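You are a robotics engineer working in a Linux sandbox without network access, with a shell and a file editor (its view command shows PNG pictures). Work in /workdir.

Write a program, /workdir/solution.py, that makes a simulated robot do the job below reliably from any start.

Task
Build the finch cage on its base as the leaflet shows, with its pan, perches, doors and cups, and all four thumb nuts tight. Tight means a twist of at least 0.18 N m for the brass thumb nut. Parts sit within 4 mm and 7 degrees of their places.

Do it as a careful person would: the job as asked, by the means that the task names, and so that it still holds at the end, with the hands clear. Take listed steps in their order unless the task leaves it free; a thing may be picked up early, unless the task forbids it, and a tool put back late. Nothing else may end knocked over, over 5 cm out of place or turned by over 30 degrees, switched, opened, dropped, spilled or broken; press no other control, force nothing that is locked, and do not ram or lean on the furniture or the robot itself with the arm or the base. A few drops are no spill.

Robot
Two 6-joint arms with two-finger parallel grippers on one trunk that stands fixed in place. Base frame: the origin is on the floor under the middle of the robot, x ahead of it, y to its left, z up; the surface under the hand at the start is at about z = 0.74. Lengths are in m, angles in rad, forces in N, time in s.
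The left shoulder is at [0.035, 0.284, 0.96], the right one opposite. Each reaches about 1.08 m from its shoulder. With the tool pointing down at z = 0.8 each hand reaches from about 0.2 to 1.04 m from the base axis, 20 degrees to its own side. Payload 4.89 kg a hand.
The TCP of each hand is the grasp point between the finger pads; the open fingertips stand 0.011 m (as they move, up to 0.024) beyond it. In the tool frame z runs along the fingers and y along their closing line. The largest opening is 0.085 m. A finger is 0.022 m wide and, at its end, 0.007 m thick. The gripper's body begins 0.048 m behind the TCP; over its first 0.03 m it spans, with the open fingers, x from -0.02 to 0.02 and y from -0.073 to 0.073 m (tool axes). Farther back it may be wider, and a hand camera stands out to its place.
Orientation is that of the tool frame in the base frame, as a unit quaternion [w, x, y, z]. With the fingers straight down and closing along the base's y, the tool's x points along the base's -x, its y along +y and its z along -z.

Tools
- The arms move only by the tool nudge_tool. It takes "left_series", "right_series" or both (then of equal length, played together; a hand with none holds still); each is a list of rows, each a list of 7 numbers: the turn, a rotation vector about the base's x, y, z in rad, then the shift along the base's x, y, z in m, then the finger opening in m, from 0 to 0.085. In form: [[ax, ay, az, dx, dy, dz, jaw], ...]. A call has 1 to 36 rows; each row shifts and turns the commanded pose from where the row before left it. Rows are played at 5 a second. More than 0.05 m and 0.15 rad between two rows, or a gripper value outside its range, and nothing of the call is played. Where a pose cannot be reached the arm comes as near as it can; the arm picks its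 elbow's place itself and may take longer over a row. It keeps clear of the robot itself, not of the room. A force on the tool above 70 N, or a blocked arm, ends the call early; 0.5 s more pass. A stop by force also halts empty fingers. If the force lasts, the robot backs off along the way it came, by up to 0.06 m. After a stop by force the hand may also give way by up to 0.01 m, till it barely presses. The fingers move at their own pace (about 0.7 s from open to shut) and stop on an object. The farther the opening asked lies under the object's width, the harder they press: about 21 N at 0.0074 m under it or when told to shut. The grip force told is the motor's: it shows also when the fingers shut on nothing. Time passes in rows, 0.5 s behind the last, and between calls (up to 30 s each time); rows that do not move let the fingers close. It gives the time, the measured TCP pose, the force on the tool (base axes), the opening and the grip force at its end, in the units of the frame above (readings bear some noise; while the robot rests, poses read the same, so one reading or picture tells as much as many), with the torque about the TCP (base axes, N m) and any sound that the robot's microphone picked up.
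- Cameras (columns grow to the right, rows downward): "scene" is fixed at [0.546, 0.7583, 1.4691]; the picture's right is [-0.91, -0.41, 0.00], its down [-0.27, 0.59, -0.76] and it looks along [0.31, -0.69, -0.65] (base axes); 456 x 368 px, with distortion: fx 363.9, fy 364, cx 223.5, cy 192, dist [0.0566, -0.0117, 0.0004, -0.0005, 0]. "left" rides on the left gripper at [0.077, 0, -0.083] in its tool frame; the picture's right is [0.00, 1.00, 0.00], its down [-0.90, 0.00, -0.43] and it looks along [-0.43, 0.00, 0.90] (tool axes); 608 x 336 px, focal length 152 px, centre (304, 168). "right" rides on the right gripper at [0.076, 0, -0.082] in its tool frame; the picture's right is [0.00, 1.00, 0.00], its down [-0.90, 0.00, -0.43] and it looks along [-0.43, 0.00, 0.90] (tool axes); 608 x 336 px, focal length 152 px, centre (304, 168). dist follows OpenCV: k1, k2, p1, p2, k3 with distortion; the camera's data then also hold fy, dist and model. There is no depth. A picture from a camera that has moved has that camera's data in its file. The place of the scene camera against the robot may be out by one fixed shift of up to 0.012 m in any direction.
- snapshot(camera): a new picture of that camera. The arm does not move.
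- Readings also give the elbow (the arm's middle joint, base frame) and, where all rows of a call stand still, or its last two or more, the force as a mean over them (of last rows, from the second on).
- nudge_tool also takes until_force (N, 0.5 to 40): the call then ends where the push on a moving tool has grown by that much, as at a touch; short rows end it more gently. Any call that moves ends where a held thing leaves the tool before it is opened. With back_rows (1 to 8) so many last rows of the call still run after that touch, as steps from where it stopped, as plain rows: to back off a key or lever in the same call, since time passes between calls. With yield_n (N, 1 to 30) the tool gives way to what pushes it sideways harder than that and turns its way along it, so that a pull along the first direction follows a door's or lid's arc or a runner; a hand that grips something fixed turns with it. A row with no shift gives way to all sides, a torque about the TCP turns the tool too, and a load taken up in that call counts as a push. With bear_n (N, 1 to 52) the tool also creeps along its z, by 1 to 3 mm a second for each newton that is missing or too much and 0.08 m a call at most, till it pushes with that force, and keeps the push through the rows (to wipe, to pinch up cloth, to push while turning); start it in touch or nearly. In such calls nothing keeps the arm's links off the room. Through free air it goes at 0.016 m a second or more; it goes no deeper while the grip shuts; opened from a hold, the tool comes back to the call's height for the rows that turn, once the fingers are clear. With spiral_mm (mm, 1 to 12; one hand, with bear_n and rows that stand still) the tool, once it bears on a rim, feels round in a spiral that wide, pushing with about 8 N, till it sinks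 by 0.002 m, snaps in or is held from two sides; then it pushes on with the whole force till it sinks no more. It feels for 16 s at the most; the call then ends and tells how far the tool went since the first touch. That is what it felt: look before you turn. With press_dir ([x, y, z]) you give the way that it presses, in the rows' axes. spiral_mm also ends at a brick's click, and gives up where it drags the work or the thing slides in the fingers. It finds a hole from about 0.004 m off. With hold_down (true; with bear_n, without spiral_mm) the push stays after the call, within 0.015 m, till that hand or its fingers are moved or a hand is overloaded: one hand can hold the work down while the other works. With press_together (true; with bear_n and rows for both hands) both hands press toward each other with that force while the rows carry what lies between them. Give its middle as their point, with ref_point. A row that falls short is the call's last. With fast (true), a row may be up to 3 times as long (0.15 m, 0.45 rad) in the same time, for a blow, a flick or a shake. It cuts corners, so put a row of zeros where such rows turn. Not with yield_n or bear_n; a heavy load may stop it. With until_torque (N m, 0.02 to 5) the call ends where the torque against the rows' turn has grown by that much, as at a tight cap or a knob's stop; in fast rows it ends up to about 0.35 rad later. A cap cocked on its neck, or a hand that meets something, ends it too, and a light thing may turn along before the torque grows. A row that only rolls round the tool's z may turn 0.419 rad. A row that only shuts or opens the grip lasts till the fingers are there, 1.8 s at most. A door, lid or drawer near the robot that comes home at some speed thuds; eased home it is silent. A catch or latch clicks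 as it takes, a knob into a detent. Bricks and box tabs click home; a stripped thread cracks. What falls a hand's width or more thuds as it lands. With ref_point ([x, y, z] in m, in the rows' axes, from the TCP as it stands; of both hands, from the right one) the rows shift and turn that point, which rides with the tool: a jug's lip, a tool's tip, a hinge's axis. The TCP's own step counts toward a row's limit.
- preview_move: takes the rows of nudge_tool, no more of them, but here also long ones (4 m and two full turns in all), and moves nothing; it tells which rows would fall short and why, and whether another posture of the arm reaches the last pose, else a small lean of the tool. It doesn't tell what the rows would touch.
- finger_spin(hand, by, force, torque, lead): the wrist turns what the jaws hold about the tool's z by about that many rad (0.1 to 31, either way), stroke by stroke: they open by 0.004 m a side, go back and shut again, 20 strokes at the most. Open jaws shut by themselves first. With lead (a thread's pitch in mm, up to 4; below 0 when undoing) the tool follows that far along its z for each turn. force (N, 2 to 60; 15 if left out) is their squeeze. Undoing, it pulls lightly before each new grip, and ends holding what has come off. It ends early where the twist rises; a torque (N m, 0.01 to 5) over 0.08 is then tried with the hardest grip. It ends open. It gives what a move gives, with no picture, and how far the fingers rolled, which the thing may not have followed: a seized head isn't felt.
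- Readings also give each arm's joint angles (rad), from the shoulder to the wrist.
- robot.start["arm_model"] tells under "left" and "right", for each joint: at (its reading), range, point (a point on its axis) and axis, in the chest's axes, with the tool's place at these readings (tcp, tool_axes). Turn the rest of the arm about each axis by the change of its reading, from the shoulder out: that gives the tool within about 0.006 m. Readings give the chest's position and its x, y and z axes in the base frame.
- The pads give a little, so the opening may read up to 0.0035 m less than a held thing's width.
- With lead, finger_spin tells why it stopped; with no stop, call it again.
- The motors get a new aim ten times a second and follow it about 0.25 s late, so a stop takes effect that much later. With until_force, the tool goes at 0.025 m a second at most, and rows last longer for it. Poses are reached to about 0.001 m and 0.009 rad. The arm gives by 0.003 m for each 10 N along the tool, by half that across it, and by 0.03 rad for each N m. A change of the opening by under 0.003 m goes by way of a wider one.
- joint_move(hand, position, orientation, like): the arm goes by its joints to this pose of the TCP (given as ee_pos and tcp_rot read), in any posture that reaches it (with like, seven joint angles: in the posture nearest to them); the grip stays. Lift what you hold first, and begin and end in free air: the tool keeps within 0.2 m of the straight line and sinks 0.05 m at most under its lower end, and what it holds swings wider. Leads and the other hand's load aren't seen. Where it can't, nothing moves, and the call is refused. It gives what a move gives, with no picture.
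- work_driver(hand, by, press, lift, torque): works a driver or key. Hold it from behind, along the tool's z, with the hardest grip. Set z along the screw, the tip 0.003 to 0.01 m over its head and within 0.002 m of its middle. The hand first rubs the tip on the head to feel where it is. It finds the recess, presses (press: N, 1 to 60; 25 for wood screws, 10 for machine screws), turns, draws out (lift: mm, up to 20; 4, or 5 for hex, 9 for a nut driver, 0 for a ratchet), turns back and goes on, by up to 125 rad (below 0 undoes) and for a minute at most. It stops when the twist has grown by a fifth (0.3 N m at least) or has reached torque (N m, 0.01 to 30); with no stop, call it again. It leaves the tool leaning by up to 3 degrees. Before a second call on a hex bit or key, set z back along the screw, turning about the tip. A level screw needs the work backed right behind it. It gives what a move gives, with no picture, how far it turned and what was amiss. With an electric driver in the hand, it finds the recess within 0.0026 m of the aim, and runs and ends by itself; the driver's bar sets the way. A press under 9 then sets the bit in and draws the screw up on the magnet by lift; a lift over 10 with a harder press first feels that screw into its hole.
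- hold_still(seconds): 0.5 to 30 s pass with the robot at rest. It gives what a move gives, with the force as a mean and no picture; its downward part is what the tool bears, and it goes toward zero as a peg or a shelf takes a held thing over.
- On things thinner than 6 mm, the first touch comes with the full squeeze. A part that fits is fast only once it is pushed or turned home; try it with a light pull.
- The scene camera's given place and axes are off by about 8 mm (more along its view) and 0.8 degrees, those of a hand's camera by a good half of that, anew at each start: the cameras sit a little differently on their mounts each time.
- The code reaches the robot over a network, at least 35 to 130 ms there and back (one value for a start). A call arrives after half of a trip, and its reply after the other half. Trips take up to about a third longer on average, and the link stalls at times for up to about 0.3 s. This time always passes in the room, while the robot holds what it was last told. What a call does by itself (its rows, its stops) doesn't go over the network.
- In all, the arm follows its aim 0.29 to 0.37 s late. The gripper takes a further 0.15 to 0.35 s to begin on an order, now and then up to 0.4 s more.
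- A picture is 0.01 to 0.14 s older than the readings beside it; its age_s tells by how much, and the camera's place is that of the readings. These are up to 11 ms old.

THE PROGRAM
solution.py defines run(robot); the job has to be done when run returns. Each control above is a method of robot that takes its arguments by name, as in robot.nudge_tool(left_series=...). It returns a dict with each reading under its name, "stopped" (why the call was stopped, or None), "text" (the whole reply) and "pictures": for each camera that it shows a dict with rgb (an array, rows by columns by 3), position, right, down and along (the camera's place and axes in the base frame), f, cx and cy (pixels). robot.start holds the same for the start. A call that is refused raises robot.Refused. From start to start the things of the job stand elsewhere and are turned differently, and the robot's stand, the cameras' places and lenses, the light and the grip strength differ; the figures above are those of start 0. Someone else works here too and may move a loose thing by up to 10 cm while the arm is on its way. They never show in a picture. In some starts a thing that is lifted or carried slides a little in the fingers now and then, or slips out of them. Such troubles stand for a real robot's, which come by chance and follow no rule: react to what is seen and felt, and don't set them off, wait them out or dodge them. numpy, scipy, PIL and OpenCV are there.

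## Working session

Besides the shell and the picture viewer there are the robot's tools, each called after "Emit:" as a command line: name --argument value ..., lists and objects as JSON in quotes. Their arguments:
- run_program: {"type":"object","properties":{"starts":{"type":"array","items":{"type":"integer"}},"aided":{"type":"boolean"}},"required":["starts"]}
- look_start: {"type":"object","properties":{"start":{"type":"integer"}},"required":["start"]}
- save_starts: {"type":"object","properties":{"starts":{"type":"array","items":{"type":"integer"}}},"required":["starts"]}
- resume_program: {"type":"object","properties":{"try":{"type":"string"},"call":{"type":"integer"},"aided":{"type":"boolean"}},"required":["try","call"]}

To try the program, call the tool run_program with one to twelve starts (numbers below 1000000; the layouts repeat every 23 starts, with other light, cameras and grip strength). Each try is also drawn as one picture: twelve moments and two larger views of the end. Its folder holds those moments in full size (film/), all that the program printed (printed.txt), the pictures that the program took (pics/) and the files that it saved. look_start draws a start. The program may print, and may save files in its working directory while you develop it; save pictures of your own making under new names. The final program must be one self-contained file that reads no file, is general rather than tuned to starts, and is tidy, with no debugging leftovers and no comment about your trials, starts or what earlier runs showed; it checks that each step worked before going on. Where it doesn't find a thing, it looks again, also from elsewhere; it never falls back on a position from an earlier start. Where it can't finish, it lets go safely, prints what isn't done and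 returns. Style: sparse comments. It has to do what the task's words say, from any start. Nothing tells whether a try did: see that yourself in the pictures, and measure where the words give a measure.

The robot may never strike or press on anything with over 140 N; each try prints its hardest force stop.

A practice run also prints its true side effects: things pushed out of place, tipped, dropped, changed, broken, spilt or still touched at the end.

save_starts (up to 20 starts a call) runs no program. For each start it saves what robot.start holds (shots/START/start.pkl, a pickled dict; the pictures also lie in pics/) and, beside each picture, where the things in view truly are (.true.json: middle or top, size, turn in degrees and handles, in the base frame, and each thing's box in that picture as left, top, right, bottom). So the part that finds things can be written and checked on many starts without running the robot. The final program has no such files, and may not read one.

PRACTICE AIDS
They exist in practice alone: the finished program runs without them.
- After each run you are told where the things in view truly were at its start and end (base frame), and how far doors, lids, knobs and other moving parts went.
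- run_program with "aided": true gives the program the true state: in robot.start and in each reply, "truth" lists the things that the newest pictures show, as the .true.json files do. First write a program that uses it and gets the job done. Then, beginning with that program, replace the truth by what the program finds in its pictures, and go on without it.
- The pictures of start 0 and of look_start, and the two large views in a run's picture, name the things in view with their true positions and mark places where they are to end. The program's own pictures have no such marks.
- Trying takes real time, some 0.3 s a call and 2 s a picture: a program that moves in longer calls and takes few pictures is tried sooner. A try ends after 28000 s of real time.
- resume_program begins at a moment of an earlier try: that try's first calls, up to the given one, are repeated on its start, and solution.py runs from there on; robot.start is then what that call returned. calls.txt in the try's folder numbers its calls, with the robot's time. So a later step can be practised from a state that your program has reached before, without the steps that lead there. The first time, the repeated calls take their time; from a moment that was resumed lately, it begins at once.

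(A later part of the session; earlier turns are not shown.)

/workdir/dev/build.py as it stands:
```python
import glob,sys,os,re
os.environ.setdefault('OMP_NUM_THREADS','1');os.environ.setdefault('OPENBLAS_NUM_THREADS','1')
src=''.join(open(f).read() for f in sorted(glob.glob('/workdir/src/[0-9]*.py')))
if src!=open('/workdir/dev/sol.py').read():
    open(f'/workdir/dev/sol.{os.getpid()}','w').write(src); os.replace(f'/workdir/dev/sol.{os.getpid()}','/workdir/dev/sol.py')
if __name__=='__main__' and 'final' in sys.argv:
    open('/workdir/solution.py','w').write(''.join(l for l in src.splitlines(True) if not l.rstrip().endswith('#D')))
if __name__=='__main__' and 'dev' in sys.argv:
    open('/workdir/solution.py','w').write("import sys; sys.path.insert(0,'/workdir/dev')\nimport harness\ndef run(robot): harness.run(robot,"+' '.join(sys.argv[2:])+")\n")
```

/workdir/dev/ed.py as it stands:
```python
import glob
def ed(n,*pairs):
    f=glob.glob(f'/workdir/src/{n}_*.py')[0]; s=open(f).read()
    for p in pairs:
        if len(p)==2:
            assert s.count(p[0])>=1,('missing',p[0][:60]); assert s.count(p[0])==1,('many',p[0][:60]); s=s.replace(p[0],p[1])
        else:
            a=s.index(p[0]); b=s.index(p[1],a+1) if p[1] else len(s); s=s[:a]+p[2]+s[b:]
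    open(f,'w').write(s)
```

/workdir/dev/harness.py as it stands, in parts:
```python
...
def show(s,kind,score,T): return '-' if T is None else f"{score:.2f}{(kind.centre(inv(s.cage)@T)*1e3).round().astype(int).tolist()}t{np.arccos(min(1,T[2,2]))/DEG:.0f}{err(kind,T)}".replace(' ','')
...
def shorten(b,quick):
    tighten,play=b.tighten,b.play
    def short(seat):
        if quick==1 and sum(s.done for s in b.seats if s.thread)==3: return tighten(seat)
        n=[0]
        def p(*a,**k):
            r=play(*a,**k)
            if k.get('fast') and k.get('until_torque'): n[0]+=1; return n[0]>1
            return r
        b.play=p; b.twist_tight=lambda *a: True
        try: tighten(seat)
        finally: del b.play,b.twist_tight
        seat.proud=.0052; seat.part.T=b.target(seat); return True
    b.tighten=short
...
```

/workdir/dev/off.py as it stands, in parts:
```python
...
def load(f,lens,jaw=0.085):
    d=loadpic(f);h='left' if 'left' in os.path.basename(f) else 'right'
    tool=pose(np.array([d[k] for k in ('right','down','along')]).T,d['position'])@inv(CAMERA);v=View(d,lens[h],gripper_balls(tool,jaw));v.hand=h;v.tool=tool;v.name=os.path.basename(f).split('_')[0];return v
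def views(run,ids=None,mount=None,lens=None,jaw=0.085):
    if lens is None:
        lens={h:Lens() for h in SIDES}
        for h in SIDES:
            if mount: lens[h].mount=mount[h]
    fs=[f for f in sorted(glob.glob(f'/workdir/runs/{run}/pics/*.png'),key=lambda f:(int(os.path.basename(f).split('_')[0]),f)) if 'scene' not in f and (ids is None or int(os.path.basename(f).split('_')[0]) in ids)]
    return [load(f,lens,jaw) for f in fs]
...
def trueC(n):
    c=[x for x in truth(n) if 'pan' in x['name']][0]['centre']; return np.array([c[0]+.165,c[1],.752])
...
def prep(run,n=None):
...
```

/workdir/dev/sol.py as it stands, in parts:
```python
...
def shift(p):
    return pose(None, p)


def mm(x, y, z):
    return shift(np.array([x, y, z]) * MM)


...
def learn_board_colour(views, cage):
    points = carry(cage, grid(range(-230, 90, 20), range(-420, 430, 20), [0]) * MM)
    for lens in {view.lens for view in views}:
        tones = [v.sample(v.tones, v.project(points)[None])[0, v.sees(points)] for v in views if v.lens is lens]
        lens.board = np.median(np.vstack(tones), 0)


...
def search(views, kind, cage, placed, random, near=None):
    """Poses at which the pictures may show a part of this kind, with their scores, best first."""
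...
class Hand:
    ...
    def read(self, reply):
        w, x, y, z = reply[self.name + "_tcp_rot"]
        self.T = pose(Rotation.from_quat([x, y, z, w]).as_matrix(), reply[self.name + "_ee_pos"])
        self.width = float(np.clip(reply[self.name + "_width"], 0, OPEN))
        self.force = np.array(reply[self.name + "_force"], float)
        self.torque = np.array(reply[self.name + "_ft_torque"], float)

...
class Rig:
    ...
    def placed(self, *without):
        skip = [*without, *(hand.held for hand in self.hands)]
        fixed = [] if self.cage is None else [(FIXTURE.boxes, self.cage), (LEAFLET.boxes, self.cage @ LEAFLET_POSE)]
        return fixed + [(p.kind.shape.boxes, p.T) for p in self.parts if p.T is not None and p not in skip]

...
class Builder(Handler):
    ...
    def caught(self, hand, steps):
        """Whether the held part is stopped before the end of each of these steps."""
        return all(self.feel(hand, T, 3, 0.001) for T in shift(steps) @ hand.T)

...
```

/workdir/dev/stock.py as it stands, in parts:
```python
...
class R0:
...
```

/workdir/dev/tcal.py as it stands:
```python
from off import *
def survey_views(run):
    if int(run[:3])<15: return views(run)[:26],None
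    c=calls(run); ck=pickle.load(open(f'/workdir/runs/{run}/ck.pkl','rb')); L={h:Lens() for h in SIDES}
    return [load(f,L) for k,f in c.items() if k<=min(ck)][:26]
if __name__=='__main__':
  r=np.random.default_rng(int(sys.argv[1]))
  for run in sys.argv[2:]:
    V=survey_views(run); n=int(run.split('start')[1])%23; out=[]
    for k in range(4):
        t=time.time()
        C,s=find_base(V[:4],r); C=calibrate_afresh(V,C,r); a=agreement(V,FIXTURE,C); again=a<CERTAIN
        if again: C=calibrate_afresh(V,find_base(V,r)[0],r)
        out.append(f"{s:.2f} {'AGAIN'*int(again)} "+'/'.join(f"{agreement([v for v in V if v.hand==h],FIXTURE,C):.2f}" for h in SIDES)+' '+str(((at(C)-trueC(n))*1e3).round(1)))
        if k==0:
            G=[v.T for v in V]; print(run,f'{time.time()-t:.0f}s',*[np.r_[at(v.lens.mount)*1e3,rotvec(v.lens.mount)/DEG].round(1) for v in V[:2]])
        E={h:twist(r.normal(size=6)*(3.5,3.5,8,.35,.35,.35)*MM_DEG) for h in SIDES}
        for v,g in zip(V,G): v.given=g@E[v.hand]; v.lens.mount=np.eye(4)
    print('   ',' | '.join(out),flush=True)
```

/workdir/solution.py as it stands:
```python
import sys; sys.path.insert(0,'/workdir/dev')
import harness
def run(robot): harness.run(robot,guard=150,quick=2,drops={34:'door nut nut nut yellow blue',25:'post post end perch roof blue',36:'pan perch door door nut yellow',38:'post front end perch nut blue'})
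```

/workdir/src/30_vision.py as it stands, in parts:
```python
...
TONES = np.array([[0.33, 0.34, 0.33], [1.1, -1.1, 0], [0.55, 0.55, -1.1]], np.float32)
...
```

View /tmp/a.png

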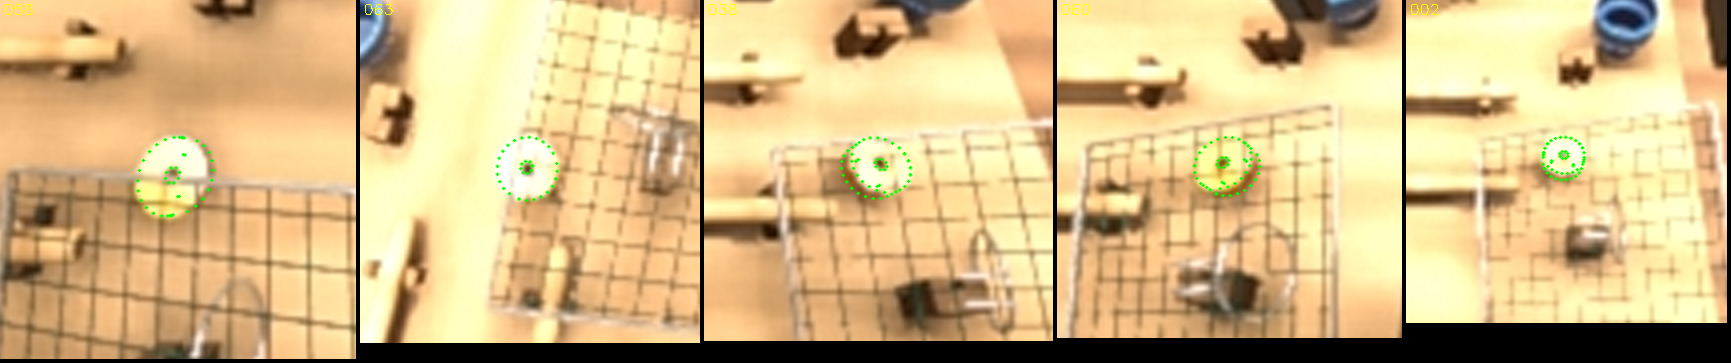

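```bash
cd /workdir/dev; sed -n 1,22p ../src/30_vision.py; python3 - <<'E'
from off import *
from tcal import survey_views
for run in sorted(os.listdir('../runs')):
    if int(run[:3])in(7,16,17,18,22,23):
        n=int(run.split('start')[1]); V=views(run,ids=range(66 if int(run[:3])>=15 else 999))[:26]; C=shift(trueC(n)); learn_board_colour(V,C)
        print(run,*[(np.exp(np.linalg.solve(TONES,l.board))-40).round() for l in dict.fromkeys(v.lens for v in V)],end=' | ')
E
```

```text
# ---------------------------------------------------------------- seeing

TONES = np.array([[0.33, 0.34, 0.33], [1.1, -1.1, 0], [0.55, 0.55, -1.1]], np.float32)
CONTRAST, GRAZING = 0.035, 0.25
BINS, UNSEEN = 12, -128
COLOURS = {"red": ((0, 1.4, -0.9), 0.15, 0.5), "yellow": ((0, -0.5, 1), 0.08, 0.5), "blue": ((0, -0.5, -1), 0.5, 1.1)}


class Lens:
    """What is learnt about a hand camera: how it sits on its mount and how it shows the board."""

    def __init__(self):
        self.mount, self.board = np.eye(4), np.zeros(3)


def evenly_sharp(image):
    """Brings the pictures of soft and of crisp cameras to about the same sharpness."""
    grey = image.mean(2)
    fine, coarse = (np.hypot(*np.gradient(g)) for g in (grey, cv2.GaussianBlur(grey, (0, 0), 1.5)))
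    strong = coarse >= np.quantile(coarse, 0.99)
007_start1 [183. 152. 103.] [139. 115.  77.] | 007_start13 [147. 126.  92.] [149. 126.  88.] | 007_start14 [168. 140. 101.] [168. 141.  99.] | 007_start17 [146. 120.  85.] [141. 114.  75.] | 007_start18 [184. 162. 121.] [193. 163. 119.] | 007_start21 [175. 144. 103.] [161. 138.  99.] | 007_start22 [152. 130.  91.] [143. 119.  81.] | 007_start3 [134. 112.  84.] [134. 118.  90.] | 007_start4 [172. 147. 111.] [166. 135.  98.] | 007_start5 [170. 144. 104.] [157. 133.  94.] | 007_start7 [189. 169. 134.] [173. 152. 112.] | 007_start9 [162. 132.  95.] [148. 128.  90.] | 016_start0 [218. 183. 134.] [205. 159. 110.] | 016_start2 [184. 161. 122.] [174. 151. 112.] | 016_start6 [161. 139. 102.] [157. 132.  96.] | 016_start8 [192. 178. 139.] [178. 172. 139.] | 017_start10 [177. 151. 112.] [177. 143. 101.] | 017_start11 [163. 137.  95.] [185. 159. 112.] | 017_start12 [167. 140. 107.] [170. 145. 109.] | 017_start15 [166. 148. 115.] [177. 154. 114.] | 018_start12 [167. 140. 107.] [175. 149. 112.] | 018_start16 [171. 144. 101.] [174. 144. 104.] | 018_start19 [155. 143. 115.] [184. 162. 126.] | 018_start20 [185. 161. 125.] [171. 151. 116.] | 022_start10 [178. 152. 112.] [174. 140.  99.] | 022_start18 [189. 167. 125.] [211. 181. 135.] | 022_start20 [186. 161. 126.] [171. 150. 115.] | 022_start8 [192. 178. 139.] [178. 172. 139.] | 023_start25 [169. 144. 103.] [142. 122.  87.] | 023_start34 [171. 139.  96.] [145. 125.  88.] | 023_start36 [165. 140. 103.] [164. 137.  96.] | 023_start38 [167. 144. 107.] [165. 143. 106.] | 
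```

```bash
cd /workdir/dev; python3 - <<'E'
from ed import ed
ed(30,('''                value = ((self.tones - self.lens.board) @ weights - low) / (high - low)
''','''                value = ((self.tones - self.lens.board) @ weights - low) / (high - low)
                if name == "yellow":
                    value = np.maximum(value, 0.3 * (self.rgb[..., 1] > 245))  # brass may glare white
'''))
E
python3 - <<'E'
from stock import *
for run in ['016_start0','022_start18','022_start8','007_start7','017_start15']:
  V,C=prep(run,26); b=Builder(R0); b.cage=C; b.unseen=[]
  _,Ts=pickle.load(open(f'layouts/{run.split("start")[1]}.pkl','rb'))
  for p,T in zip(b.parts,Ts): p.T=None if p.kind is NUT else T
  F=search(V,NUT,C,b.placed(),b.random); print([harness.show(b,NUT,*f) for f in F[:7]])
E
```

```text
['0.77[-232,-113,9]t0', '0.72[-227,228,9]t0', '0.69[-121,110,9]t0', '0.43[-135,-354,9]t0', '0.07[284,-357,-2]t157', '0.06[283,-342,-1]t157']
['0.75[-183,161,9]t1', '0.74[-230,203,9]t0', '0.73[-227,-111,9]t0', '0.64[-231,-271,9]t0', '0.09[70,-428,4]t160']
['0.75[-37,175,9]t0', '0.72[-208,-324,9]t0', '0.68[43,-159,9]t0', '0.66[-36,376,9]t0', '0.11[-220,-303,7]t59', '0.03[-88,-219,5]t180', '-0.02[-75,-243,5]t180']
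['0.71[-242,348,9]t0', '0.71[-99,322,11]t12', '0.71[-231,115,9]t1', '0.66[59,-216,9]t0', '0.17[-256,339,-4]t95']
['0.82[-48,-185,9]t0', '0.79[-178,455,-3]t0', '0.78[-226,-169,9]t0', '0.74[-127,150,9]t0', '0.21[1,443,-2]t61', '0.10[-92,-430,9]t0', '0.01[-175,-434,11]t116']
```

```bash
cd /workdir/dev; python3 - <<'E'
s=open('harness.py').read()
s=s.replace("""    tighten,play=b.tighten,b.play
    def short(seat):
""","""    tighten=b.tighten
    def short(seat):
        play=b.play
""").replace("finally: del b.play,b.twist_tight","finally: b.play=play; del b.twist_tight")
open('harness.py','w').write(s)
E
timeout 200 python3 fake.py 13 19 | cut -c1-200; python3 build.py dev "guard=200,quick=2,drops={36:'',45:'yellow blue',46:'',42:'front blue'}"; cat ../solution.py
```

```text
13 cpu16 sim849 HO:doorx2
19 cpu17 sim850 HO:endx2 HO:doorx2
import sys; sys.path.insert(0,'/workdir/dev')
import harness
def run(robot): harness.run(robot,guard=200,quick=2,drops={36:'',45:'yellow blue',46:'',42:'front blue'})
```

Emit:
run_program --starts '[36,45,46,42]' --aided true

```text
start 36: the program ran to its end; ended at 1369 s after 635 calls; force stops 0; side effects: none; picture: runs/024_start36/film.png
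truly, at the start (base frame, m): zinc sand pan middle [0.745, 0.0, 0.763], turned -90.0 degrees; grooved post middle [0.915, 0.225, 0.824], turned -90.0 degrees; grooved post middle [0.915, -0.225, 0.824], turned -90.0 degrees; grooved post middle [0.915, 0.287, 0.824], turned -90.0 degrees; grooved post middle [0.915, -0.287, 0.824], turned -90.0 degrees; cage front middle [1.003, 0.333, 0.821], turned -90.0 degrees; cage back middle [1.071, 0.333, 0.821], turned 90.0 degrees; ringed cage end middle [0.754, 0.355, 0.77], turned -80.0 degrees; yellow seed cup middle [0.801, 0.456, 0.759], turned -91.0 degrees; sliding mesh door middle [0.71, 0.124, 0.763], turned 173.0 degrees; wooden perch middle [0.754, -0.265, 0.769], turned 0.0 degrees; ringed cage end middle [0.711, -0.441, 0.774], turned 29.0 degrees; blue water cup middle [0.928, -0.435, 0.771], turned -166.0 degrees; sliding mesh door middle [0.841, 0.197, 0.762], turned 167.0 degrees; wooden perch middle [0.819, -0.265, 0.769], turned 0.0 degrees; cage roof middle [1.105, -0.372, 0.776], turned 55.0 degrees
truly, at the end (base frame, m): zinc sand pan middle [0.879, -0.001, 0.769], turned -90.0 degrees; grooved post middle [0.976, 0.099, 0.854], turned 0.0 degrees; grooved post middle [0.975, -0.101, 0.854], turned -180.0 degrees; grooved post middle [0.846, 0.099, 0.854], turned -90.0 degrees; grooved post middle [0.845, -0.101, 0.854], turned -90.0 degrees; cage front middle [0.847, -0.001, 0.855], turned -90.0 degrees; cage back middle [0.968, -0.001, 0.855], turned 90.0 degrees; ringed cage end middle [0.911, 0.122, 0.855], turned -180.0 degrees; yellow seed cup middle [0.91, 0.125, 0.86], turned 139.0 degrees; sliding mesh door middle [0.831, -0.047, 0.822], turned -90.0 degrees; wooden perch middle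 [0.908, 0.043, 0.883], turned 90.0 degrees; ringed cage end middle [0.911, -0.125, 0.855], turned 0.0 degrees; blue water cup middle [0.91, -0.127, 0.86], turned -78.0 degrees; sliding mesh door middle [0.831, 0.044, 0.822], turned -90.0 degrees; wooden perch middle [0.908, -0.046, 0.883], turned -90.0 degrees; cage roof middle [0.911, -0.001, 0.95], turned 90.0 degrees
Trying again: the thumb nut is no longer where it was.
Trying again: the thumb nut is no longer where it was.
Trying again: the thumb nut could not be passed on.
Trying again: the thumb nut is no longer where it was.
Trying again: the thumb nut is no longer where it was.

start 45: the program ran to its end; ended at 1393 s after 708 calls; force stops 0; side effects: none; picture: runs/024_start45/film.png
truly, at the start (base frame, m): zinc sand pan middle [0.695, 0.0, 0.763], turned -90.0 degrees; grooved post middle [0.865, 0.225, 0.824], turned -90.0 degrees; grooved post middle [0.865, -0.225, 0.824], turned -90.0 degrees; grooved post middle [0.865, 0.287, 0.824], turned -90.0 degrees; grooved post middle [0.865, -0.287, 0.824], turned -90.0 degrees; cage front middle [0.953, 0.333, 0.821], turned -90.0 degrees; cage back middle [1.021, 0.333, 0.821], turned 90.0 degrees; ringed cage end middle [0.745, 0.521, 0.758], turned 172.0 degrees; yellow seed cup middle [0.623, 0.301, 0.771], turned 43.0 degrees; sliding mesh door middle [0.632, 0.157, 0.763], turned 108.0 degrees; wooden perch middle [0.704, -0.265, 0.769], turned 0.0 degrees; ringed cage end middle [0.683, -0.439, 0.762], turned -20.0 degrees; blue water cup middle [0.796, -0.46, 0.759], turned -49.0 degrees; sliding mesh door middle [0.818, 0.24, 0.76], turned -122.0 degrees; wooden perch middle [0.769, -0.265, 0.769], turned 0.0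 degrees; cage roof middle [1.052, -0.368, 0.776], turned 171.0 degrees
truly, at the end (base frame, m): zinc sand pan middle [0.829, 0.0, 0.769], turned -90.0 degrees; grooved post middle [0.925, 0.1, 0.854], turned 180.0 degrees; grooved post middle [0.926, -0.1, 0.854], turned 0.0 degrees; grooved post middle [0.796, 0.1, 0.854], turned -89.0 degrees; grooved post middle [0.795, -0.1, 0.854], turned -90.0 degrees; cage front middle [0.797, 0.0, 0.855], turned -90.0 degrees; cage back middle [0.918, 0.001, 0.855], turned 90.0 degrees; ringed cage end middle [0.861, 0.123, 0.855], turned 180.0 degrees; yellow seed cup middle [0.859, 0.127, 0.86], turned -31.0 degrees; sliding mesh door middle [0.782, -0.045, 0.821], turned -90.0 degrees; wooden perch middle [0.858, 0.045, 0.883], turned 91.0 degrees; ringed cage end middle [0.861, -0.124, 0.855], turned 0.0 degrees; blue water cup middle [0.861, -0.127, 0.86], turned 80.0 degrees; sliding mesh door middle [0.782, 0.046, 0.821], turned -90.0 degrees; wooden perch middle [0.859, -0.045, 0.883], turned -90.0 degrees; cage roof middle [0.86, 0.0, 0.95], turned -90.0 degrees
Trying again: the yellow cup slipped out of the fingers.
Trying again: the blue cup slipped out of the fingers.

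start 46: the program ran to its end; ended at 1146 s after 536 calls; force stops 0; side effects: none; picture: runs/024_start46/film.png
truly, at the start (base frame, m): zinc sand pan middle [0.745, 0.0, 0.763], turned -90.0 degrees; grooved post middle [0.915, 0.225, 0.824], turned -90.0 degrees; grooved post middle [0.915, -0.225, 0.824], turned -90.0 degrees; grooved post middle [0.915, 0.287, 0.824], turned -90.0 degrees; grooved post middle [0.915, -0.287, 0.824], turned -90.0 degrees; cage front middle [1.003, 0.333, 0.821], turned -90.0 degrees; cage back middle [1.071, 0.333, 0.821], turned 90.0 degrees; ringed cage end middle [0.719, 0.413, 0.768], turned 6.0 degrees; yellow seed cup middle [0.915, 0.466, 0.759], turned 16.0 degrees; sliding mesh door middle [0.769, 0.306, 0.763], turned 76.0 degrees; wooden perch middle [0.754, -0.265, 0.769], turned 0.0 degrees; ringed cage end middle [0.724, -0.376, 0.772], turned 3.0 degrees; blue water cup middle [0.87, -0.398, 0.771], turned -101.0 degrees; sliding mesh door middle [0.837, 0.286, 0.782], turned -72.0 degrees; wooden perch middle [0.819, -0.265, 0.769], turned 0.0 degrees; cage roof middle [1.044, -0.375, 0.776], turned -81.0 degrees
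truly, at the end (base frame, m): zinc sand pan middle [0.879, -0.002, 0.769], turned -90.0 degrees; grooved post middle [0.976, 0.099, 0.854], turned 1.0 degrees; grooved post middle [0.975, -0.101, 0.854], turned -180.0 degrees; grooved post middle [0.845, 0.099, 0.854], turned -91.0 degrees; grooved post middle [0.845, -0.101, 0.854], turned -90.0 degrees; cage front middle [0.846, -0.002, 0.855], turned -90.0 degrees; cage back middle [0.969, -0.001, 0.855], turned 90.0 degrees; ringed cage end middle [0.911, 0.123, 0.855], turned -180.0 degrees; yellow seed cup middle [0.91, 0.127, 0.86], turned -80.0 degrees; sliding mesh door middle [0.831, -0.047, 0.822], turned -90.0 degrees; wooden perch middle [0.912, 0.043, 0.883], turned 91.0 degrees; ringed cage end middle [0.911, -0.125, 0.855], turned 0.0 degrees; blue water cup middle [0.91, -0.128, 0.86], turned 40.0 degrees; sliding mesh door middle [0.831, 0.042, 0.821], turned -90.0 degrees; wooden perch middle [0.91, -0.047, 0.883], turned -90.0 degrees; cage roof middle [0.911, 0.0, 0.95], turned -90.0 degrees

start 42: the program ran to its end; ended at 2198 s after 1095 calls; force stops 0; side effects: none; picture: runs/024_start42/film.png
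truly, at the start (base frame, m): zinc sand pan middle [0.745, -0.05, 0.763], turned -90.0 degrees; grooved post middle [0.915, 0.175, 0.824], turned -90.0 degrees; grooved post middle [0.915, -0.275, 0.824], turned -90.0 degrees; grooved post middle [0.915, 0.237, 0.824], turned -90.0 degrees; grooved post middle [0.915, -0.337, 0.824], turned -90.0 degrees; cage front middle [1.003, 0.283, 0.821], turned -90.0 degrees; cage back middle [1.071, 0.283, 0.821], turned 90.0 degrees; ringed cage end middle [0.791, 0.346, 0.768], turned -8.0 degrees; yellow seed cup middle [0.911, 0.422, 0.759], turned -45.0 degrees; sliding mesh door middle [0.712, 0.208, 0.763], turned -141.0 degrees; wooden perch middle [0.754, -0.315, 0.769], turned 0.0 degrees; ringed cage end middle [0.86, -0.534, 0.758], turned 154.0 degrees; blue water cup middle [0.926, -0.208, 0.771], turned -90.0 degrees; sliding mesh door middle [0.829, 0.107, 0.763], turned -90.0 degrees; wooden perch middle [0.819, -0.315, 0.769], turned 0.0 degrees; cage roof middle [1.114, -0.401, 0.776], turned 6.0 degrees
truly, at the end (base frame, m): zinc sand pan middle [0.879, -0.07, 0.774], turned -98.0 degrees; grooved post middle [0.861, 0.039, 0.855], turned -8.0 degrees; grooved post middle [0.961, -0.178, 0.862], turned 174.0 degrees; grooved post middle [0.99, 0.02, 0.855], turned -8.0 degrees; grooved post middle [0.832, -0.159, 0.866], turned -64.0 degrees; cage front middle [0.844, -0.058, 0.859], turned -101.0 degrees; cage back middle [0.97, -0.077, 0.859], turned 82.0 degrees; ringed cage end middle [0.929, 0.053, 0.855], turned 172.0 degrees; yellow seed cup middle [0.928, 0.058, 0.859], turned 116.0 degrees; sliding mesh door middle [0.82, -0.1, 0.828], turned -101.0 degrees; wooden perch middle [0.917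, -0.022, 0.886], turned -98.0 degrees; ringed cage end middle [0.905, -0.102, 0.788], turned -5.0 degrees; blue water cup middle [0.903, -0.25, 0.771], turned 163.0 degrees; sliding mesh door middle [0.838, -0.012, 0.824], turned -101.0 degrees; wooden perch middle [0.901, -0.111, 0.889], turned -98.0 degrees; cage roof middle [0.912, -0.065, 0.956], turned 82.0 degrees
Trying again: the rear left post would not go in.
Trying again: the post slipped out of the fingers.
Trying again: the left hand was held up on its way.
Trying again: the front slipped out of the fingers.
Trying again: the right door would not go in.
Trying again: the door is no longer where it was.
Trying again: the door is no longer where it was.
Trying again: the door is no longer where it was.
Trying again: the blue cup slipped out of the fingers.
Trying again: the right hand was held up on its way.
Trying again: the right hand was held up on its way.
Trying again: the left hand was held up on its way.
Trying again: the left hand was held up on its way.
```

```bash
cd /workdir/dev; cat an.py | head -30; python3 an.py 024_start42 | cut -c1-190 | head -90
```

```text
# python3 dev/an.py RUN.. -> anomalies only
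import sys,re
for run in sys.argv[1:]:
    print('#####',run); step=''; out=[]
    for l in open(f'/workdir/runs/{run}/log.txt'):
        l=l.rstrip(); w=l.split()
        if len(w)<2: continue
        E=re.search(r'E\[(-?\d+),(-?\d+),(-?\d+)\]',l); big=E and max(abs(int(x)) for x in E.groups())>=3
        if w[1]=='==': step=l; continue
        odd=(w[1] in('TROUBLE','GIVEUP','GUARD','CRASH','END','tour','cage','twist','spiral','DROP') or (('STOP' in l or 'NOTE' in l) and 'it sank' not in l) or 'SLID' in l or (w[1]=='probe' and w[2]!='0') or (w[1]=='left' and abs(float(w[2]))>2)
            or (big and w[1] in('track','confirm','inhand','check','stock')) or (w[1]=='check' and float(w[[i for i,x in enumerate(w) if re.match(r'\d\.\d\d$',x)][0]])<.55) or 'MOVED' in l or not w[0].isdigit())
        if odd:
            if step: print(step); step=''
            print('  ',l[:170])
##### 024_start42
   52 cage [910.5 -51.0 751.5] [0.2 -0.8 1.3] 0.80
   52 stock blue cup 0.54[11,-158,19]t0E[-4,0,0] 0.46[36,-156,14]t58E[20,1,-5]
72 == rear left post 143s cpu59 23:17
   87 inhand 2 0.55 [0.4 0.1 0.3 0.1 0.6 0.5] SLID 0.61 [0.4 0.1 0.3 0.1 0.6 0.5] [67,101,285]t1E[2,1,0]
   95 probe 1 3.73 [65,100,259]t1E[1,0,-1]
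   100 probe 2 2.17 [65,99,261]t0E[1,0,-1]
   103 inhand 2 0.58 [0.1 0.0 0.1 -0.2 0.1 0.1] SLID 0.62 [0.1 0.0 0.1 -0.2 0.1 0.1] [66,99,268]t0E[2,0,0]
   105 probe 3 19.71 [65,100,243]t0E[1,0,0]
   109 inhand 2 0.58 [0.1 0.2 0.1 -0.0 0.1 0.7] SLID 0.61 [0.1 0.2 0.1 -0.0 0.1 0.7] [70,100,269]t1E[1,0,-1]
   111 probe 4 4.31 [66,102,259]t0E[1,1,-1]
   114 inhand 2 0.57 [-0.1 0.2 -0.1 -0.2 0.2 0.7] SLID 0.62 [-0.1 0.2 -0.1 -0.2 0.2 0.7] [66,101,268]t1E[1,0,0]
   116 probe 5 19.45 [66,100,244]t0E[1,0,-1]
   120 inhand 2 0.53 [-0.0 0.2 -0.0 -0.2 -0.2 0.7] SLID 0.59 [-0.0 0.2 -0.0 -0.2 -0.2 0.7] [71,100,267]t0E[2,0,0]
   122 probe 6 0.18 [64,99,263]t0E[1,0,-1]
   125 inhand 2 0.55 [0.4 0.3 0.3 0.2 -0.3 0.7] SLID 0.59 [0.4 0.3 0.3 0.2 -0.3 0.7] [64,100,268]t0E[1,1,-1]
   127 probe 7 -0.01 [63,101,263]t0E[2,0,0]
   132 probe 8 10.81 [67,99,252]t0E[1,0,0]
   135 inhand 2 0.56 [0.2 -0.0 0.1 -0.1 -0.8 -0.0] SLID 0.58 [0.2 -0.0 0.1 -0.1 -0.8 -0.0] [67,99,268]t0E[1,0,0]
   137 probe 9 19.05 [67,101,244]t0E[1,0,0]
   141 inhand 2 0.53 [0.1 0.1 0.0 0.3 -1.3 0.5] SLID 0.64 [0.1 0.1 0.0 0.3 -1.3 0.5] [71,102,269]t1E[1,0,-1]
   143 probe 10 0.17 [62,101,263]t0E[1,1,-1]
   146 inhand 2 0.54 [-1.8 0.1 2.8 0.3 -1.3 0.5] SLID 0.64 [-1.8 0.1 2.8 0.3 -1.3 0.5] [63,101,264]t0E[2,1,-4]
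   148 probe 11 3.35 [65,98,260]t0E[1,1,-4]
   149 MOVED in hand [-1.2 -0.5 -2.0] down is [-0.7 -0.0 0.7]
   151 inhand 2 0.51 [-2.4 0.1 3.6 0.1 -1.0 1.3] SLID 0.65 [-2.4 0.1 3.6 0.1 -1.0 1.3] [66,98,266]t1E[3,1,-5]
   153 probe 12 4.39 [65,103,259]t0E[2,1,-5]
   156 inhand 2 0.53 [0.3 0.1 0.2 0.4 -1.1 1.1] SLID 0.63 [0.3 0.1 0.2 0.4 -1.1 1.1] [64,103,272]t0E[1,1,-1]
   158 probe 13 0.19 [68,100,263]t0E[1,1,-1]
   161 inhand 2 0.51 [-4.5 0.1 6.1 1.1 -0.6 1.7] SLID 0.64 [-4.5 0.1 6.1 1.1 -0.6 1.7] [70,101,260]t1E[3,2,-8]
   163 MOVED in hand [2.1 -0.5 2.9] down is [0.5 -0.0 0.8]
   164 MOVED in hand [-2.1 0.8 -2.2] down is [0.5 -0.0 0.8]
   166 TROUBLE the rear left post would not go in
166 == rear left post 280s cpu70 23:22
   182 TROUBLE the post slipped out of the fingers
182 == rear left post 318s cpu76 23:23
   183   mv 319s l 6  [-161.0 44.2 68.2] e [40.0 -18.3 -172.3] 21.68 F [0.5 0.4 -0.3] w8.3 STOP 1 (left hand): the held thing left the tool; the commanded pose is now the me
   183 TROUBLE the left hand was held up on its way
227 == front left post 432s cpu79 23:27
   232 track post 0.63[5,-287,70]t0E[0,-1,-3]
   234 confirm 0.71 False 0.77[5,-288,70]t0E[0,-2,-3]
   241 inhand 2 0.44 [-2.9 0.1 -0.3 0.6 1.1 -0.3] SLID 0.56 [-2.9 0.1 -0.3 0.6 1.1 -0.3] [-60,-103,287]t1E[1,-1,0]
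250 == front left post 482s cpu81 23:29
   296 tour 0.58[-151,81,10]t90E[0,-1,0] 0.44[179,354,10]t90E[114,255,-92] 0.41[305,-343,-2]t90E[241,-243,-104] 0.35[38,-2,26]t93E[-26,99,-77]
   306 track post 0.48[175,354,10]t90E[110,254,-92]
   311 track post 0.42[304,-343,-2]t90E[240,-243,-104]
333 == back 668s cpu104 23:33
   344 MOVED in hand [3.9 -1.6 1.8] down is [0.9 0.5 0.1]
   347 inhand 2 0.31 [-0.3 -0.1 4.1 0.1 3.8 -0.5] SLID 0.58 [-0.3 -0.1 4.1 0.1 3.8 -0.5] [-177,0,126]t33E[1,-1,-1]
   352 inhand 2 0.37 [0.1 -0.0 3.7 -0.4 3.9 -0.7] SLID 0.63 [0.1 -0.0 3.7 -0.4 3.9 -0.7] [-187,1,129]t33E[1,-1,-2]
   354 inhand 3 0.35 [-2.4 0.0 3.3 -1.1 4.1 -0.9] SLID 0.59 [-2.4 0.0 3.3 -1.1 4.1 -0.9] [-187,3,130]t33E[0,1,0]
   363 inhand 2 0.52 [2.1 0.0 0.9 0.6 -1.1 -0.0] SLID 0.65 [2.1 0.0 0.9 0.6 -1.1 -0.0] [57,-1,271]t1E[1,-1,-2]
370 == front 755s cpu112 23:36
   380 DROP front 4 14
   381   mv 776s l 6  [41.2 202.9 271.5] e [-1.5 2.7 2.1] 0.39 F [0.1 -0.2 -0.1] w50.1  NOTE heard: thud
   382 TROUBLE the front slipped out of the fingers
382 == front 777s cpu113 23:36
   392 track front 0.49[75,227,29]t70E[4,-1,-4]
   437 tour 0.50[75,226,29]t70E[4,-2,-5] 0.29[9,242,71]t6E[-65,14,40] 0.27[91,181,68]t6E[18,-45,37] 0.24[57,119,78]t175E[-17,-110,47]
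   447 MOVED in hand [-0.4 -0.0 22.9] down is [0.1 0.0 1.0]
479 == right end 978s cpu135 23:42
   505 inhand 2 0.54 [-1.2 0.1 -3.0 -0.1 0.1 -0.2] SLID 0.67 [-1.2 0.1 -3.0 -0.1 0.1 -0.2] [-187,3,128]t30E[-2,2,-1]
   507 inhand 3 0.61 [-1.4 0.2 -2.9 -0.1 0.2 -0.6] SLID 0.71 [-1.4 0.2 -2.9 -0.1 0.2 -0.6] [-187,3,128]t30E[-2,2,-1]
523 == left perch 1095s cpu144 23:46
   544 probe 1 15.37 [-1,-44,162]t15E[-1,1,0]
549 == left perch 1142s cpu147 23:47
   563 inhand 2 0.42 [-0.2 0.0 -0.1 0.0 -1.3 0.0] SLID 0.46 [-0.2 0.0 -0.1 0.0 -1.3 0.0] [-2,42,201]t30E[-1,0,-1]
571 == left door 1187s cpu149 23:48
   603 probe 1 15.31 [-69,45,112]t0E[1,0,0]
   608 check left door 0.47 [-0.3 -1.0 -0.1] [0.1 0.6 1.1] [-70,46,70]t0E[1,1,0]
608 == right door 1273s cpu154 23:51
   622 inhand 2 0.56 [1.7 -0.0 -0.3 0.6 -0.6 0.1] SLID 0.64 [1.7 -0.0 -0.3 0.6 -0.6 0.1] [-177,0,212]t74E[-1,-1,1]
   624 inhand 3 0.58 [1.6 0.0 -0.4 0.7 -0.8 0.3] SLID 0.65 [1.6 0.0 -0.4 0.7 -0.8 0.3] [-177,0,212]t74E[-1,-1,1]
   634 inhand 2 0.47 [4.4 -0.2 3.5 -0.3 -2.9 0.3] SLID 0.61 [4.4 -0.2 3.5 -0.3 -2.9 0.3] [-120,-43,138]t3E[-1,0,-2]
   640 probe 1 7.70 [-70,-47,120]t1E[-1,0,-2]
   643 probe 2 -0.80 [-70,-45,128]t1E[-2,0,-1]
   647 probe 3 -0.20 [-70,-46,128]t1E[-2,0,-2]
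   651 inhand 2 0.50 [1.1 -0.1 6.7 0.2 -3.0 0.4] SLID 0.62 [1.1 -0.1 6.7 0.2 -3.0 0.4] [-119,-48,143]t1E[3,-1,-1]
   654 probe 4 1.95 [-69,-48,126]t1E[4,0,0]
   657 probe 5 2.25 [-67,-47,125]t0E[3,0,0]
   661 probe 6 2.05 [-68,-49,126]t1E[4,0,0]
   664 probe 7 1.95 [-68,-45,126]t0E[3,0,-1]
   667 probe 8 1.95 [-69,-48,126]t0E[3,0,0]
   671 inhand 2 0.47 [4.1 -0.1 3.3 0.3 -3.0 0.4] SLID 0.58 [4.1 -0.1 3.3 0.3 -3.0 0.4] [-126,-47,142]t0E[-1,0,-2]
   674 probe 9 6.51 [-70,-45,121]t1E[-1,0,-2]
   678 probe 10 -4.49 [-69,-47,132]t1E[-1,-1,-2]
   682 probe 11 -1.79 [-69,-45,129]t1E[-1,0,-1]
   686 probe 12 2.80 [-71,-49,124]t1E[-2,0,-1]
   689 probe 13 5.91 [-70,-44,122]t1E[-1,0,-1]
   693 inhand 2 0.46 [1.3 -0.2 6.6 1.2 -1.4 0.1] SLID 0.59 [1.3 -0.2 6.6 1.2 -1.4 0.1] [-121,-47,142]t2E[3,-1,-1]
```

```bash
cd /workdir/runs/024_start42; awk '($1>=88 && $1<=107) || ($1>=116 && $1<=118)|| ($1>=162 && $1<=186)' log.txt | cut -c1-175; python3 - <<'E'
last={}
for l in open('truth.txt'):
    c=int(l.split()[0]); T=eval(l.split(' ',1)[1])
    for t in T:
        if t[0] in('zinc sand pan','cage front') and c>440:
            p=last.get(t[0])
            if p is None or max(abs(a-b) for a,b in zip(p[1],t[1]))>.0025 or abs(p[2]-t[2])>1.5: last[t[0]]=t; print(c,t)
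E
```

```text
88   mv 184s l 4 uf3 [57.7 100.9 336.6] e [0.3 0.8 -0.3] 0.48 F [-0.4 0.2 -0.9] w19.9 
89   mv 185s l 1  [57.3 100.1 336.3] e [-0.1 -0.0 -0.6] 0.24 F [0.1 -0.6 -0.2] w19.9 
90   mv 187s l 18 uf2.5 [57.2 100.1 332.7] e [-0.2 -0.0 18.8] 0.17 F [-0.1 -0.4 1.1] w19.9 F!
90 probe 0 0.16 [65,100,263]t0E[2,1,-1]
91   mv 188s l 1  [57.4 100.2 337.5] e [0.2 0.1 -0.4] 0.19 F [-0.4 1.0 -0.4] w19.9 
93 inhand 2 0.54 [-0.1 0.0 -0.1 -0.0 0.2 -0.0]  0.57 [-1.3 0.1 2.0 0.1 0.2 0.4] [64,100,268]t1E[1,0,-1]
93 base 0.61 0.71 [0.4 -0.9 0.0]
94   mv 190s l 1 uf3 [56.2 99.7 337.5] e [-0.2 -0.4 0.7] 0.20 F [-0.7 -0.5 -0.5] w19.9 
95   mv 192s l 19 uf2.5 [56.6 100.3 329.1] e [0.2 0.2 15.3] 0.74 F [0.4 0.5 0.9] w19.9 F!
95 probe 1 3.73 [65,100,259]t1E[1,0,-1]
96   mv 193s l 1  [56.6 100.0 338.3] e [0.0 -0.3 0.5] 0.00 F [-0.6 0.4 0.7] w19.9 
98 inhand 2 0.57 [0.0 -0.0 0.0 -0.0 0.3 -0.0]  0.59 [-0.5 0.0 0.5 -0.1 0.3 -0.1] [65,100,269]t1E[1,0,-1]
98 base 0.61 0.69 [0.4 -0.8 -0.0]
99   mv 195s l 1 uf3 [58.2 98.5 336.5] e [0.4 -0.0 -0.4] 0.31 F [0.4 -0.5 -1.5] w19.9 
100   mv 197s l 18 uf2.5 [57.6 98.7 330.7] e [-0.2 0.2 16.8] 0.46 F [0.2 -0.4 -0.2] w19.9 F!
100 probe 2 2.17 [65,99,261]t0E[1,0,-1]
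101   mv 198s l 1  [58.2 98.9 338.2] e [0.6 0.2 0.3] 0.19 F [0.2 0.6 -1.7] w19.9 
103 inhand 2 0.58 [0.1 0.0 0.1 -0.2 0.1 0.1] SLID 0.62 [0.1 0.0 0.1 -0.2 0.1 0.1] [66,99,268]t0E[2,0,0]
103 base 0.63 0.71 [0.5 -0.4 -0.0]
104   mv 200s l 1 uf3 [57.6 100.5 336.5] e [-0.0 0.5 -0.3] 0.29 F [0.9 -0.8 -1.4] w19.9 
105   mv 204s l 18 uf2.5 [57.5 100.0 313.1] e [-0.1 -0.0 -0.7] 0.49 F [-0.7 0.2 -0.5] w19.9 
105 probe 3 19.71 [65,100,243]t0E[1,0,0]
106   mv 206s l 5 uf3 [61.2 100.3 313.0] e [-1.3 0.3 -0.1] 0.62 F [-1.9 0.8 0.3] w19.9 
107   mv 207s l 3  [62.2 99.7 338.4] e [1.0 -0.6 0.6] 0.64 F [0.1 -0.2 -0.6] w19.9 
116   mv 218s l 18 uf2.5 [59.1 100.4 313.4] e [-0.3 0.2 -0.4] 0.18 F [0.7 0.4 -0.1] w19.9 
116 probe 5 19.45 [66,100,244]t0E[1,0,-1]
117   mv 220s l 5 uf3 [62.9 100.4 314.0] e [-1.2 -0.0 0.6] 0.42 F [-2.5 0.5 -0.3] w19.9 
118   mv 222s l 3  [64.0 100.1 337.0] e [1.1 -0.3 -0.8] 0.57 F [0.3 0.0 0.3] w19.9 
162   mv 269s l 2  [55.4 99.7 363.6] e [-1.0 -0.9 1.4] 0.18 F [-0.2 -0.4 -1.1] w19.9 
163   mv 274s l 20  [-133.2 147.2 86.2] e [0.1 0.9 -1.6] 0.12 F [-0.4 0.2 -1.5] w19.9 
163 MOVED in hand [2.1 -0.5 2.9] down is [0.5 -0.0 0.8]
164   mv 277s l 60 uf3 [-133.6 147.2 49.6] e [-0.4 0.0 263.4] 0.51 F [-0.4 -0.3 0.0] w19.9 F!
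164 MOVED in hand [-2.1 0.8 -2.2] down is [0.5 -0.0 0.8]
165   mv 278s l 1  [-133.4 147.5 49.5] e [0.2 0.3 -0.1] 0.26 F [-0.1 0.0 -0.8] w31.2 
166   mv 280s l 5  [-127.1 174.3 91.4] e [0.3 0.5 -0.1] 0.16 F [0.3 -0.3 0.4] w31.2 
166 TROUBLE the rear left post would not go in
166 == rear left post 280s cpu70 23:22
167   mv 284s r 15  [-291.8 -328.8 309.1] e [-1.1 -0.2 0.3] 0.24 F [0.8 -0.1 1.1] w60.1 
168   mv 286s l 8  [-212.8 74.4 242.1] e [0.4 0.4 1.6] 0.34 F [-0.4 0.1 -0.8] w60.3 
170   mv 289s l 9  [-136.8 190.1 216.4] e [-1.4 0.4 -1.9] 0.34 F [1.3 -0.3 0.5] w60.5 
172   mv 293s l 14  [-215.8 -5.8 223.7] e [0.3 0.3 -0.6] 0.09 F [-0.2 -0.9 -0.8] w60.5 
173 track post -
173 near 0.56[-148,85,10]t90E[1,-1,-1] 0.37[-93,70,25]t90E[56,-17,14]
174   mv 299s l 10  [-144.5 79.9 85.6] e [1.2 -0.8 1.7] 0.15 F [-0.5 0.1 -0.8] w60.5 
176   mv 305s l 25  [-204.6 70.9 81.7] e [-0.6 -0.2 -0.5] 0.41 F [-0.2 -0.3 -0.1] w59.9 
177 track post 0.60[-148,85,10]t90E[1,-1,-1]
177 near 0.53[-148,85,10]t90E[1,-1,-1] 0.38[-139,114,10]t90E[10,28,-1]
177 pick post left 5.95 at[18.3 0.0 28.4] z[-1.0 0.0 -0.3] skew0 open34 world z[-0.1 -0.2 -1.0] x[0.3 0.9 -0.3]
178   mv 312s l 18  [-157.9 56.0 75.6] e [-0.2 0.1 -0.7] 0.21 F [-0.9 -0.4 0.8] w33.8 
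179 confirm 0.66 False 0.69[-149,85,10]t90E[1,-1,-1]
180   mv 315s l 10 uf4 [-162.2 43.7 27.9] e [-0.7 0.1 -0.1] 0.33 F [0.1 -0.4 -0.1] w33.8 
181   mv 316s l 1  [-162.2 43.7 28.1] e [0.0 0.0 0.2] 0.00 F [-0.4 -0.4 1.2] w19.6 
182   mv 318s l 5  [-160.9 43.5 68.9] e [1.3 -0.2 0.8] 0.00 F [0.7 -0.3 -0.4] w8.3 
182 TROUBLE the post slipped out of the fingers
182 == rear left post 318s cpu76 23:23
183   mv 319s l 6  [-161.0 44.2 68.2] e [40.0 -18.3 -172.3] 21.68 F [0.5 0.4 -0.3] w8.3 STOP 1 (left hand): the held thing left the tool; the commanded pose is now the measure
183 TROUBLE the left hand was held up on its way
183 == rear left post 319s cpu76 23:23
184   mv 322s l 12  [-65.1 292.8 130.5] e [-0.8 0.1 -2.4] 0.22 F [0.3 0.4 0.2] w59.7 
186   mv 327s l 18  [-11.5 219.2 136.2] e [0.8 -0.7 3.4] 0.30 F [-0.9 -0.3 -0.1] w59.7 
441 ('zinc sand pan', [0.879, -0.052, 0.769], -90.0, 0)
441 ('cage front', [0.982, 0.177, 0.783], -101.0, 63)
447 ('cage front', [0.982, 0.176, 0.822], -101.0, 64)
448 ('cage front', [0.844, -0.053, 1.025], -90.0, 1)
452 ('cage front', [0.847, -0.051, 0.998], -89.0, 1)
453 ('cage front', [0.847, -0.051, 0.982], -90.0, 1)
454 ('cage front', [0.847, -0.051, 0.855], -89.0, 0)
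938 ('zinc sand pan', [0.88, -0.074, 0.798], -90.0, 14)
938 ('cage front', [0.849, -0.053, 0.881], -90.0, 14)
939 ('zinc sand pan', [0.88, -0.076, 0.792], -90.0, 11)
939 ('cage front', [0.848, -0.057, 0.875], -90.0, 11)
944 ('zinc sand pan', [0.88, -0.064, 0.789], -91.0, 10)
944 ('cage front', [0.849, -0.048, 0.873], -91.0, 10)
968 ('cage front', [0.846, -0.049, 0.872], -92.0, 9)
972 ('cage front', [0.847, -0.046, 0.873], -92.0, 10)
975 ('cage front', [0.848, -0.05, 0.872], -91.0, 9)
982 ('cage front', [0.848, -0.047, 0.874], -91.0, 10)
986 ('zinc sand pan', [0.877, -0.062, 0.789], -92.0, 10)
986 ('cage front', [0.845, -0.046, 0.873], -93.0, 10)
990 ('cage front', [0.847, -0.049, 0.872], -91.0, 9)
993 ('cage front', [0.847, -0.046, 0.875], -91.0, 11)
996 ('zinc sand pan', [0.88, -0.063, 0.791], -90.0, 11)
997 ('cage front', [0.848, -0.05, 0.873], -91.0, 10)
1002 ('zinc sand pan', [0.879, -0.076, 0.791], -90.0, 11)
1002 ('cage front', [0.848, -0.06, 0.875], -90.0, 11)
1003 ('zinc sand pan', [0.82, -0.12, 0.776], -118.0, 3)
1003 ('cage front', [0.796, -0.1, 0.861], -118.0, 3)
1006 ('zinc sand pan', [0.824, -0.08, 0.775], -112.0, 2)
1006 ('cage front', [0.798, -0.064, 0.861], -112.0, 2)
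1007 ('zinc sand pan', [0.828, -0.083, 0.775], -113.0, 3)
1015 ('cage front', [0.801, -0.067, 0.862], -113.0, 2)
1042 ('zinc sand pan', [0.833, -0.072, 0.774], -114.0, 2)
1042 ('cage front', [0.805, -0.054, 0.86], -113.0, 2)
1048 ('zinc sand pan', [0.849, -0.098, 0.775], -108.0, 3)
1048 ('cage front', [0.82, -0.083, 0.86], -108.0, 3)
1064 ('cage front', [0.819, -0.08, 0.86], -109.0, 3)
1071 ('zinc sand pan', [0.877, -0.089, 0.775], -99.0, 2)
1071 ('cage front', [0.843, -0.077, 0.86], -102.0, 2)
1075 ('zinc sand pan', [0.878, -0.085, 0.775], -99.0, 2)
1075 ('cage front', [0.843, -0.073, 0.86], -102.0, 2)
1076 ('zinc sand pan', [0.879, -0.07, 0.774], -98.0, 2)
1076 ('cage front', [0.844, -0.059, 0.859], -101.0, 2)
```

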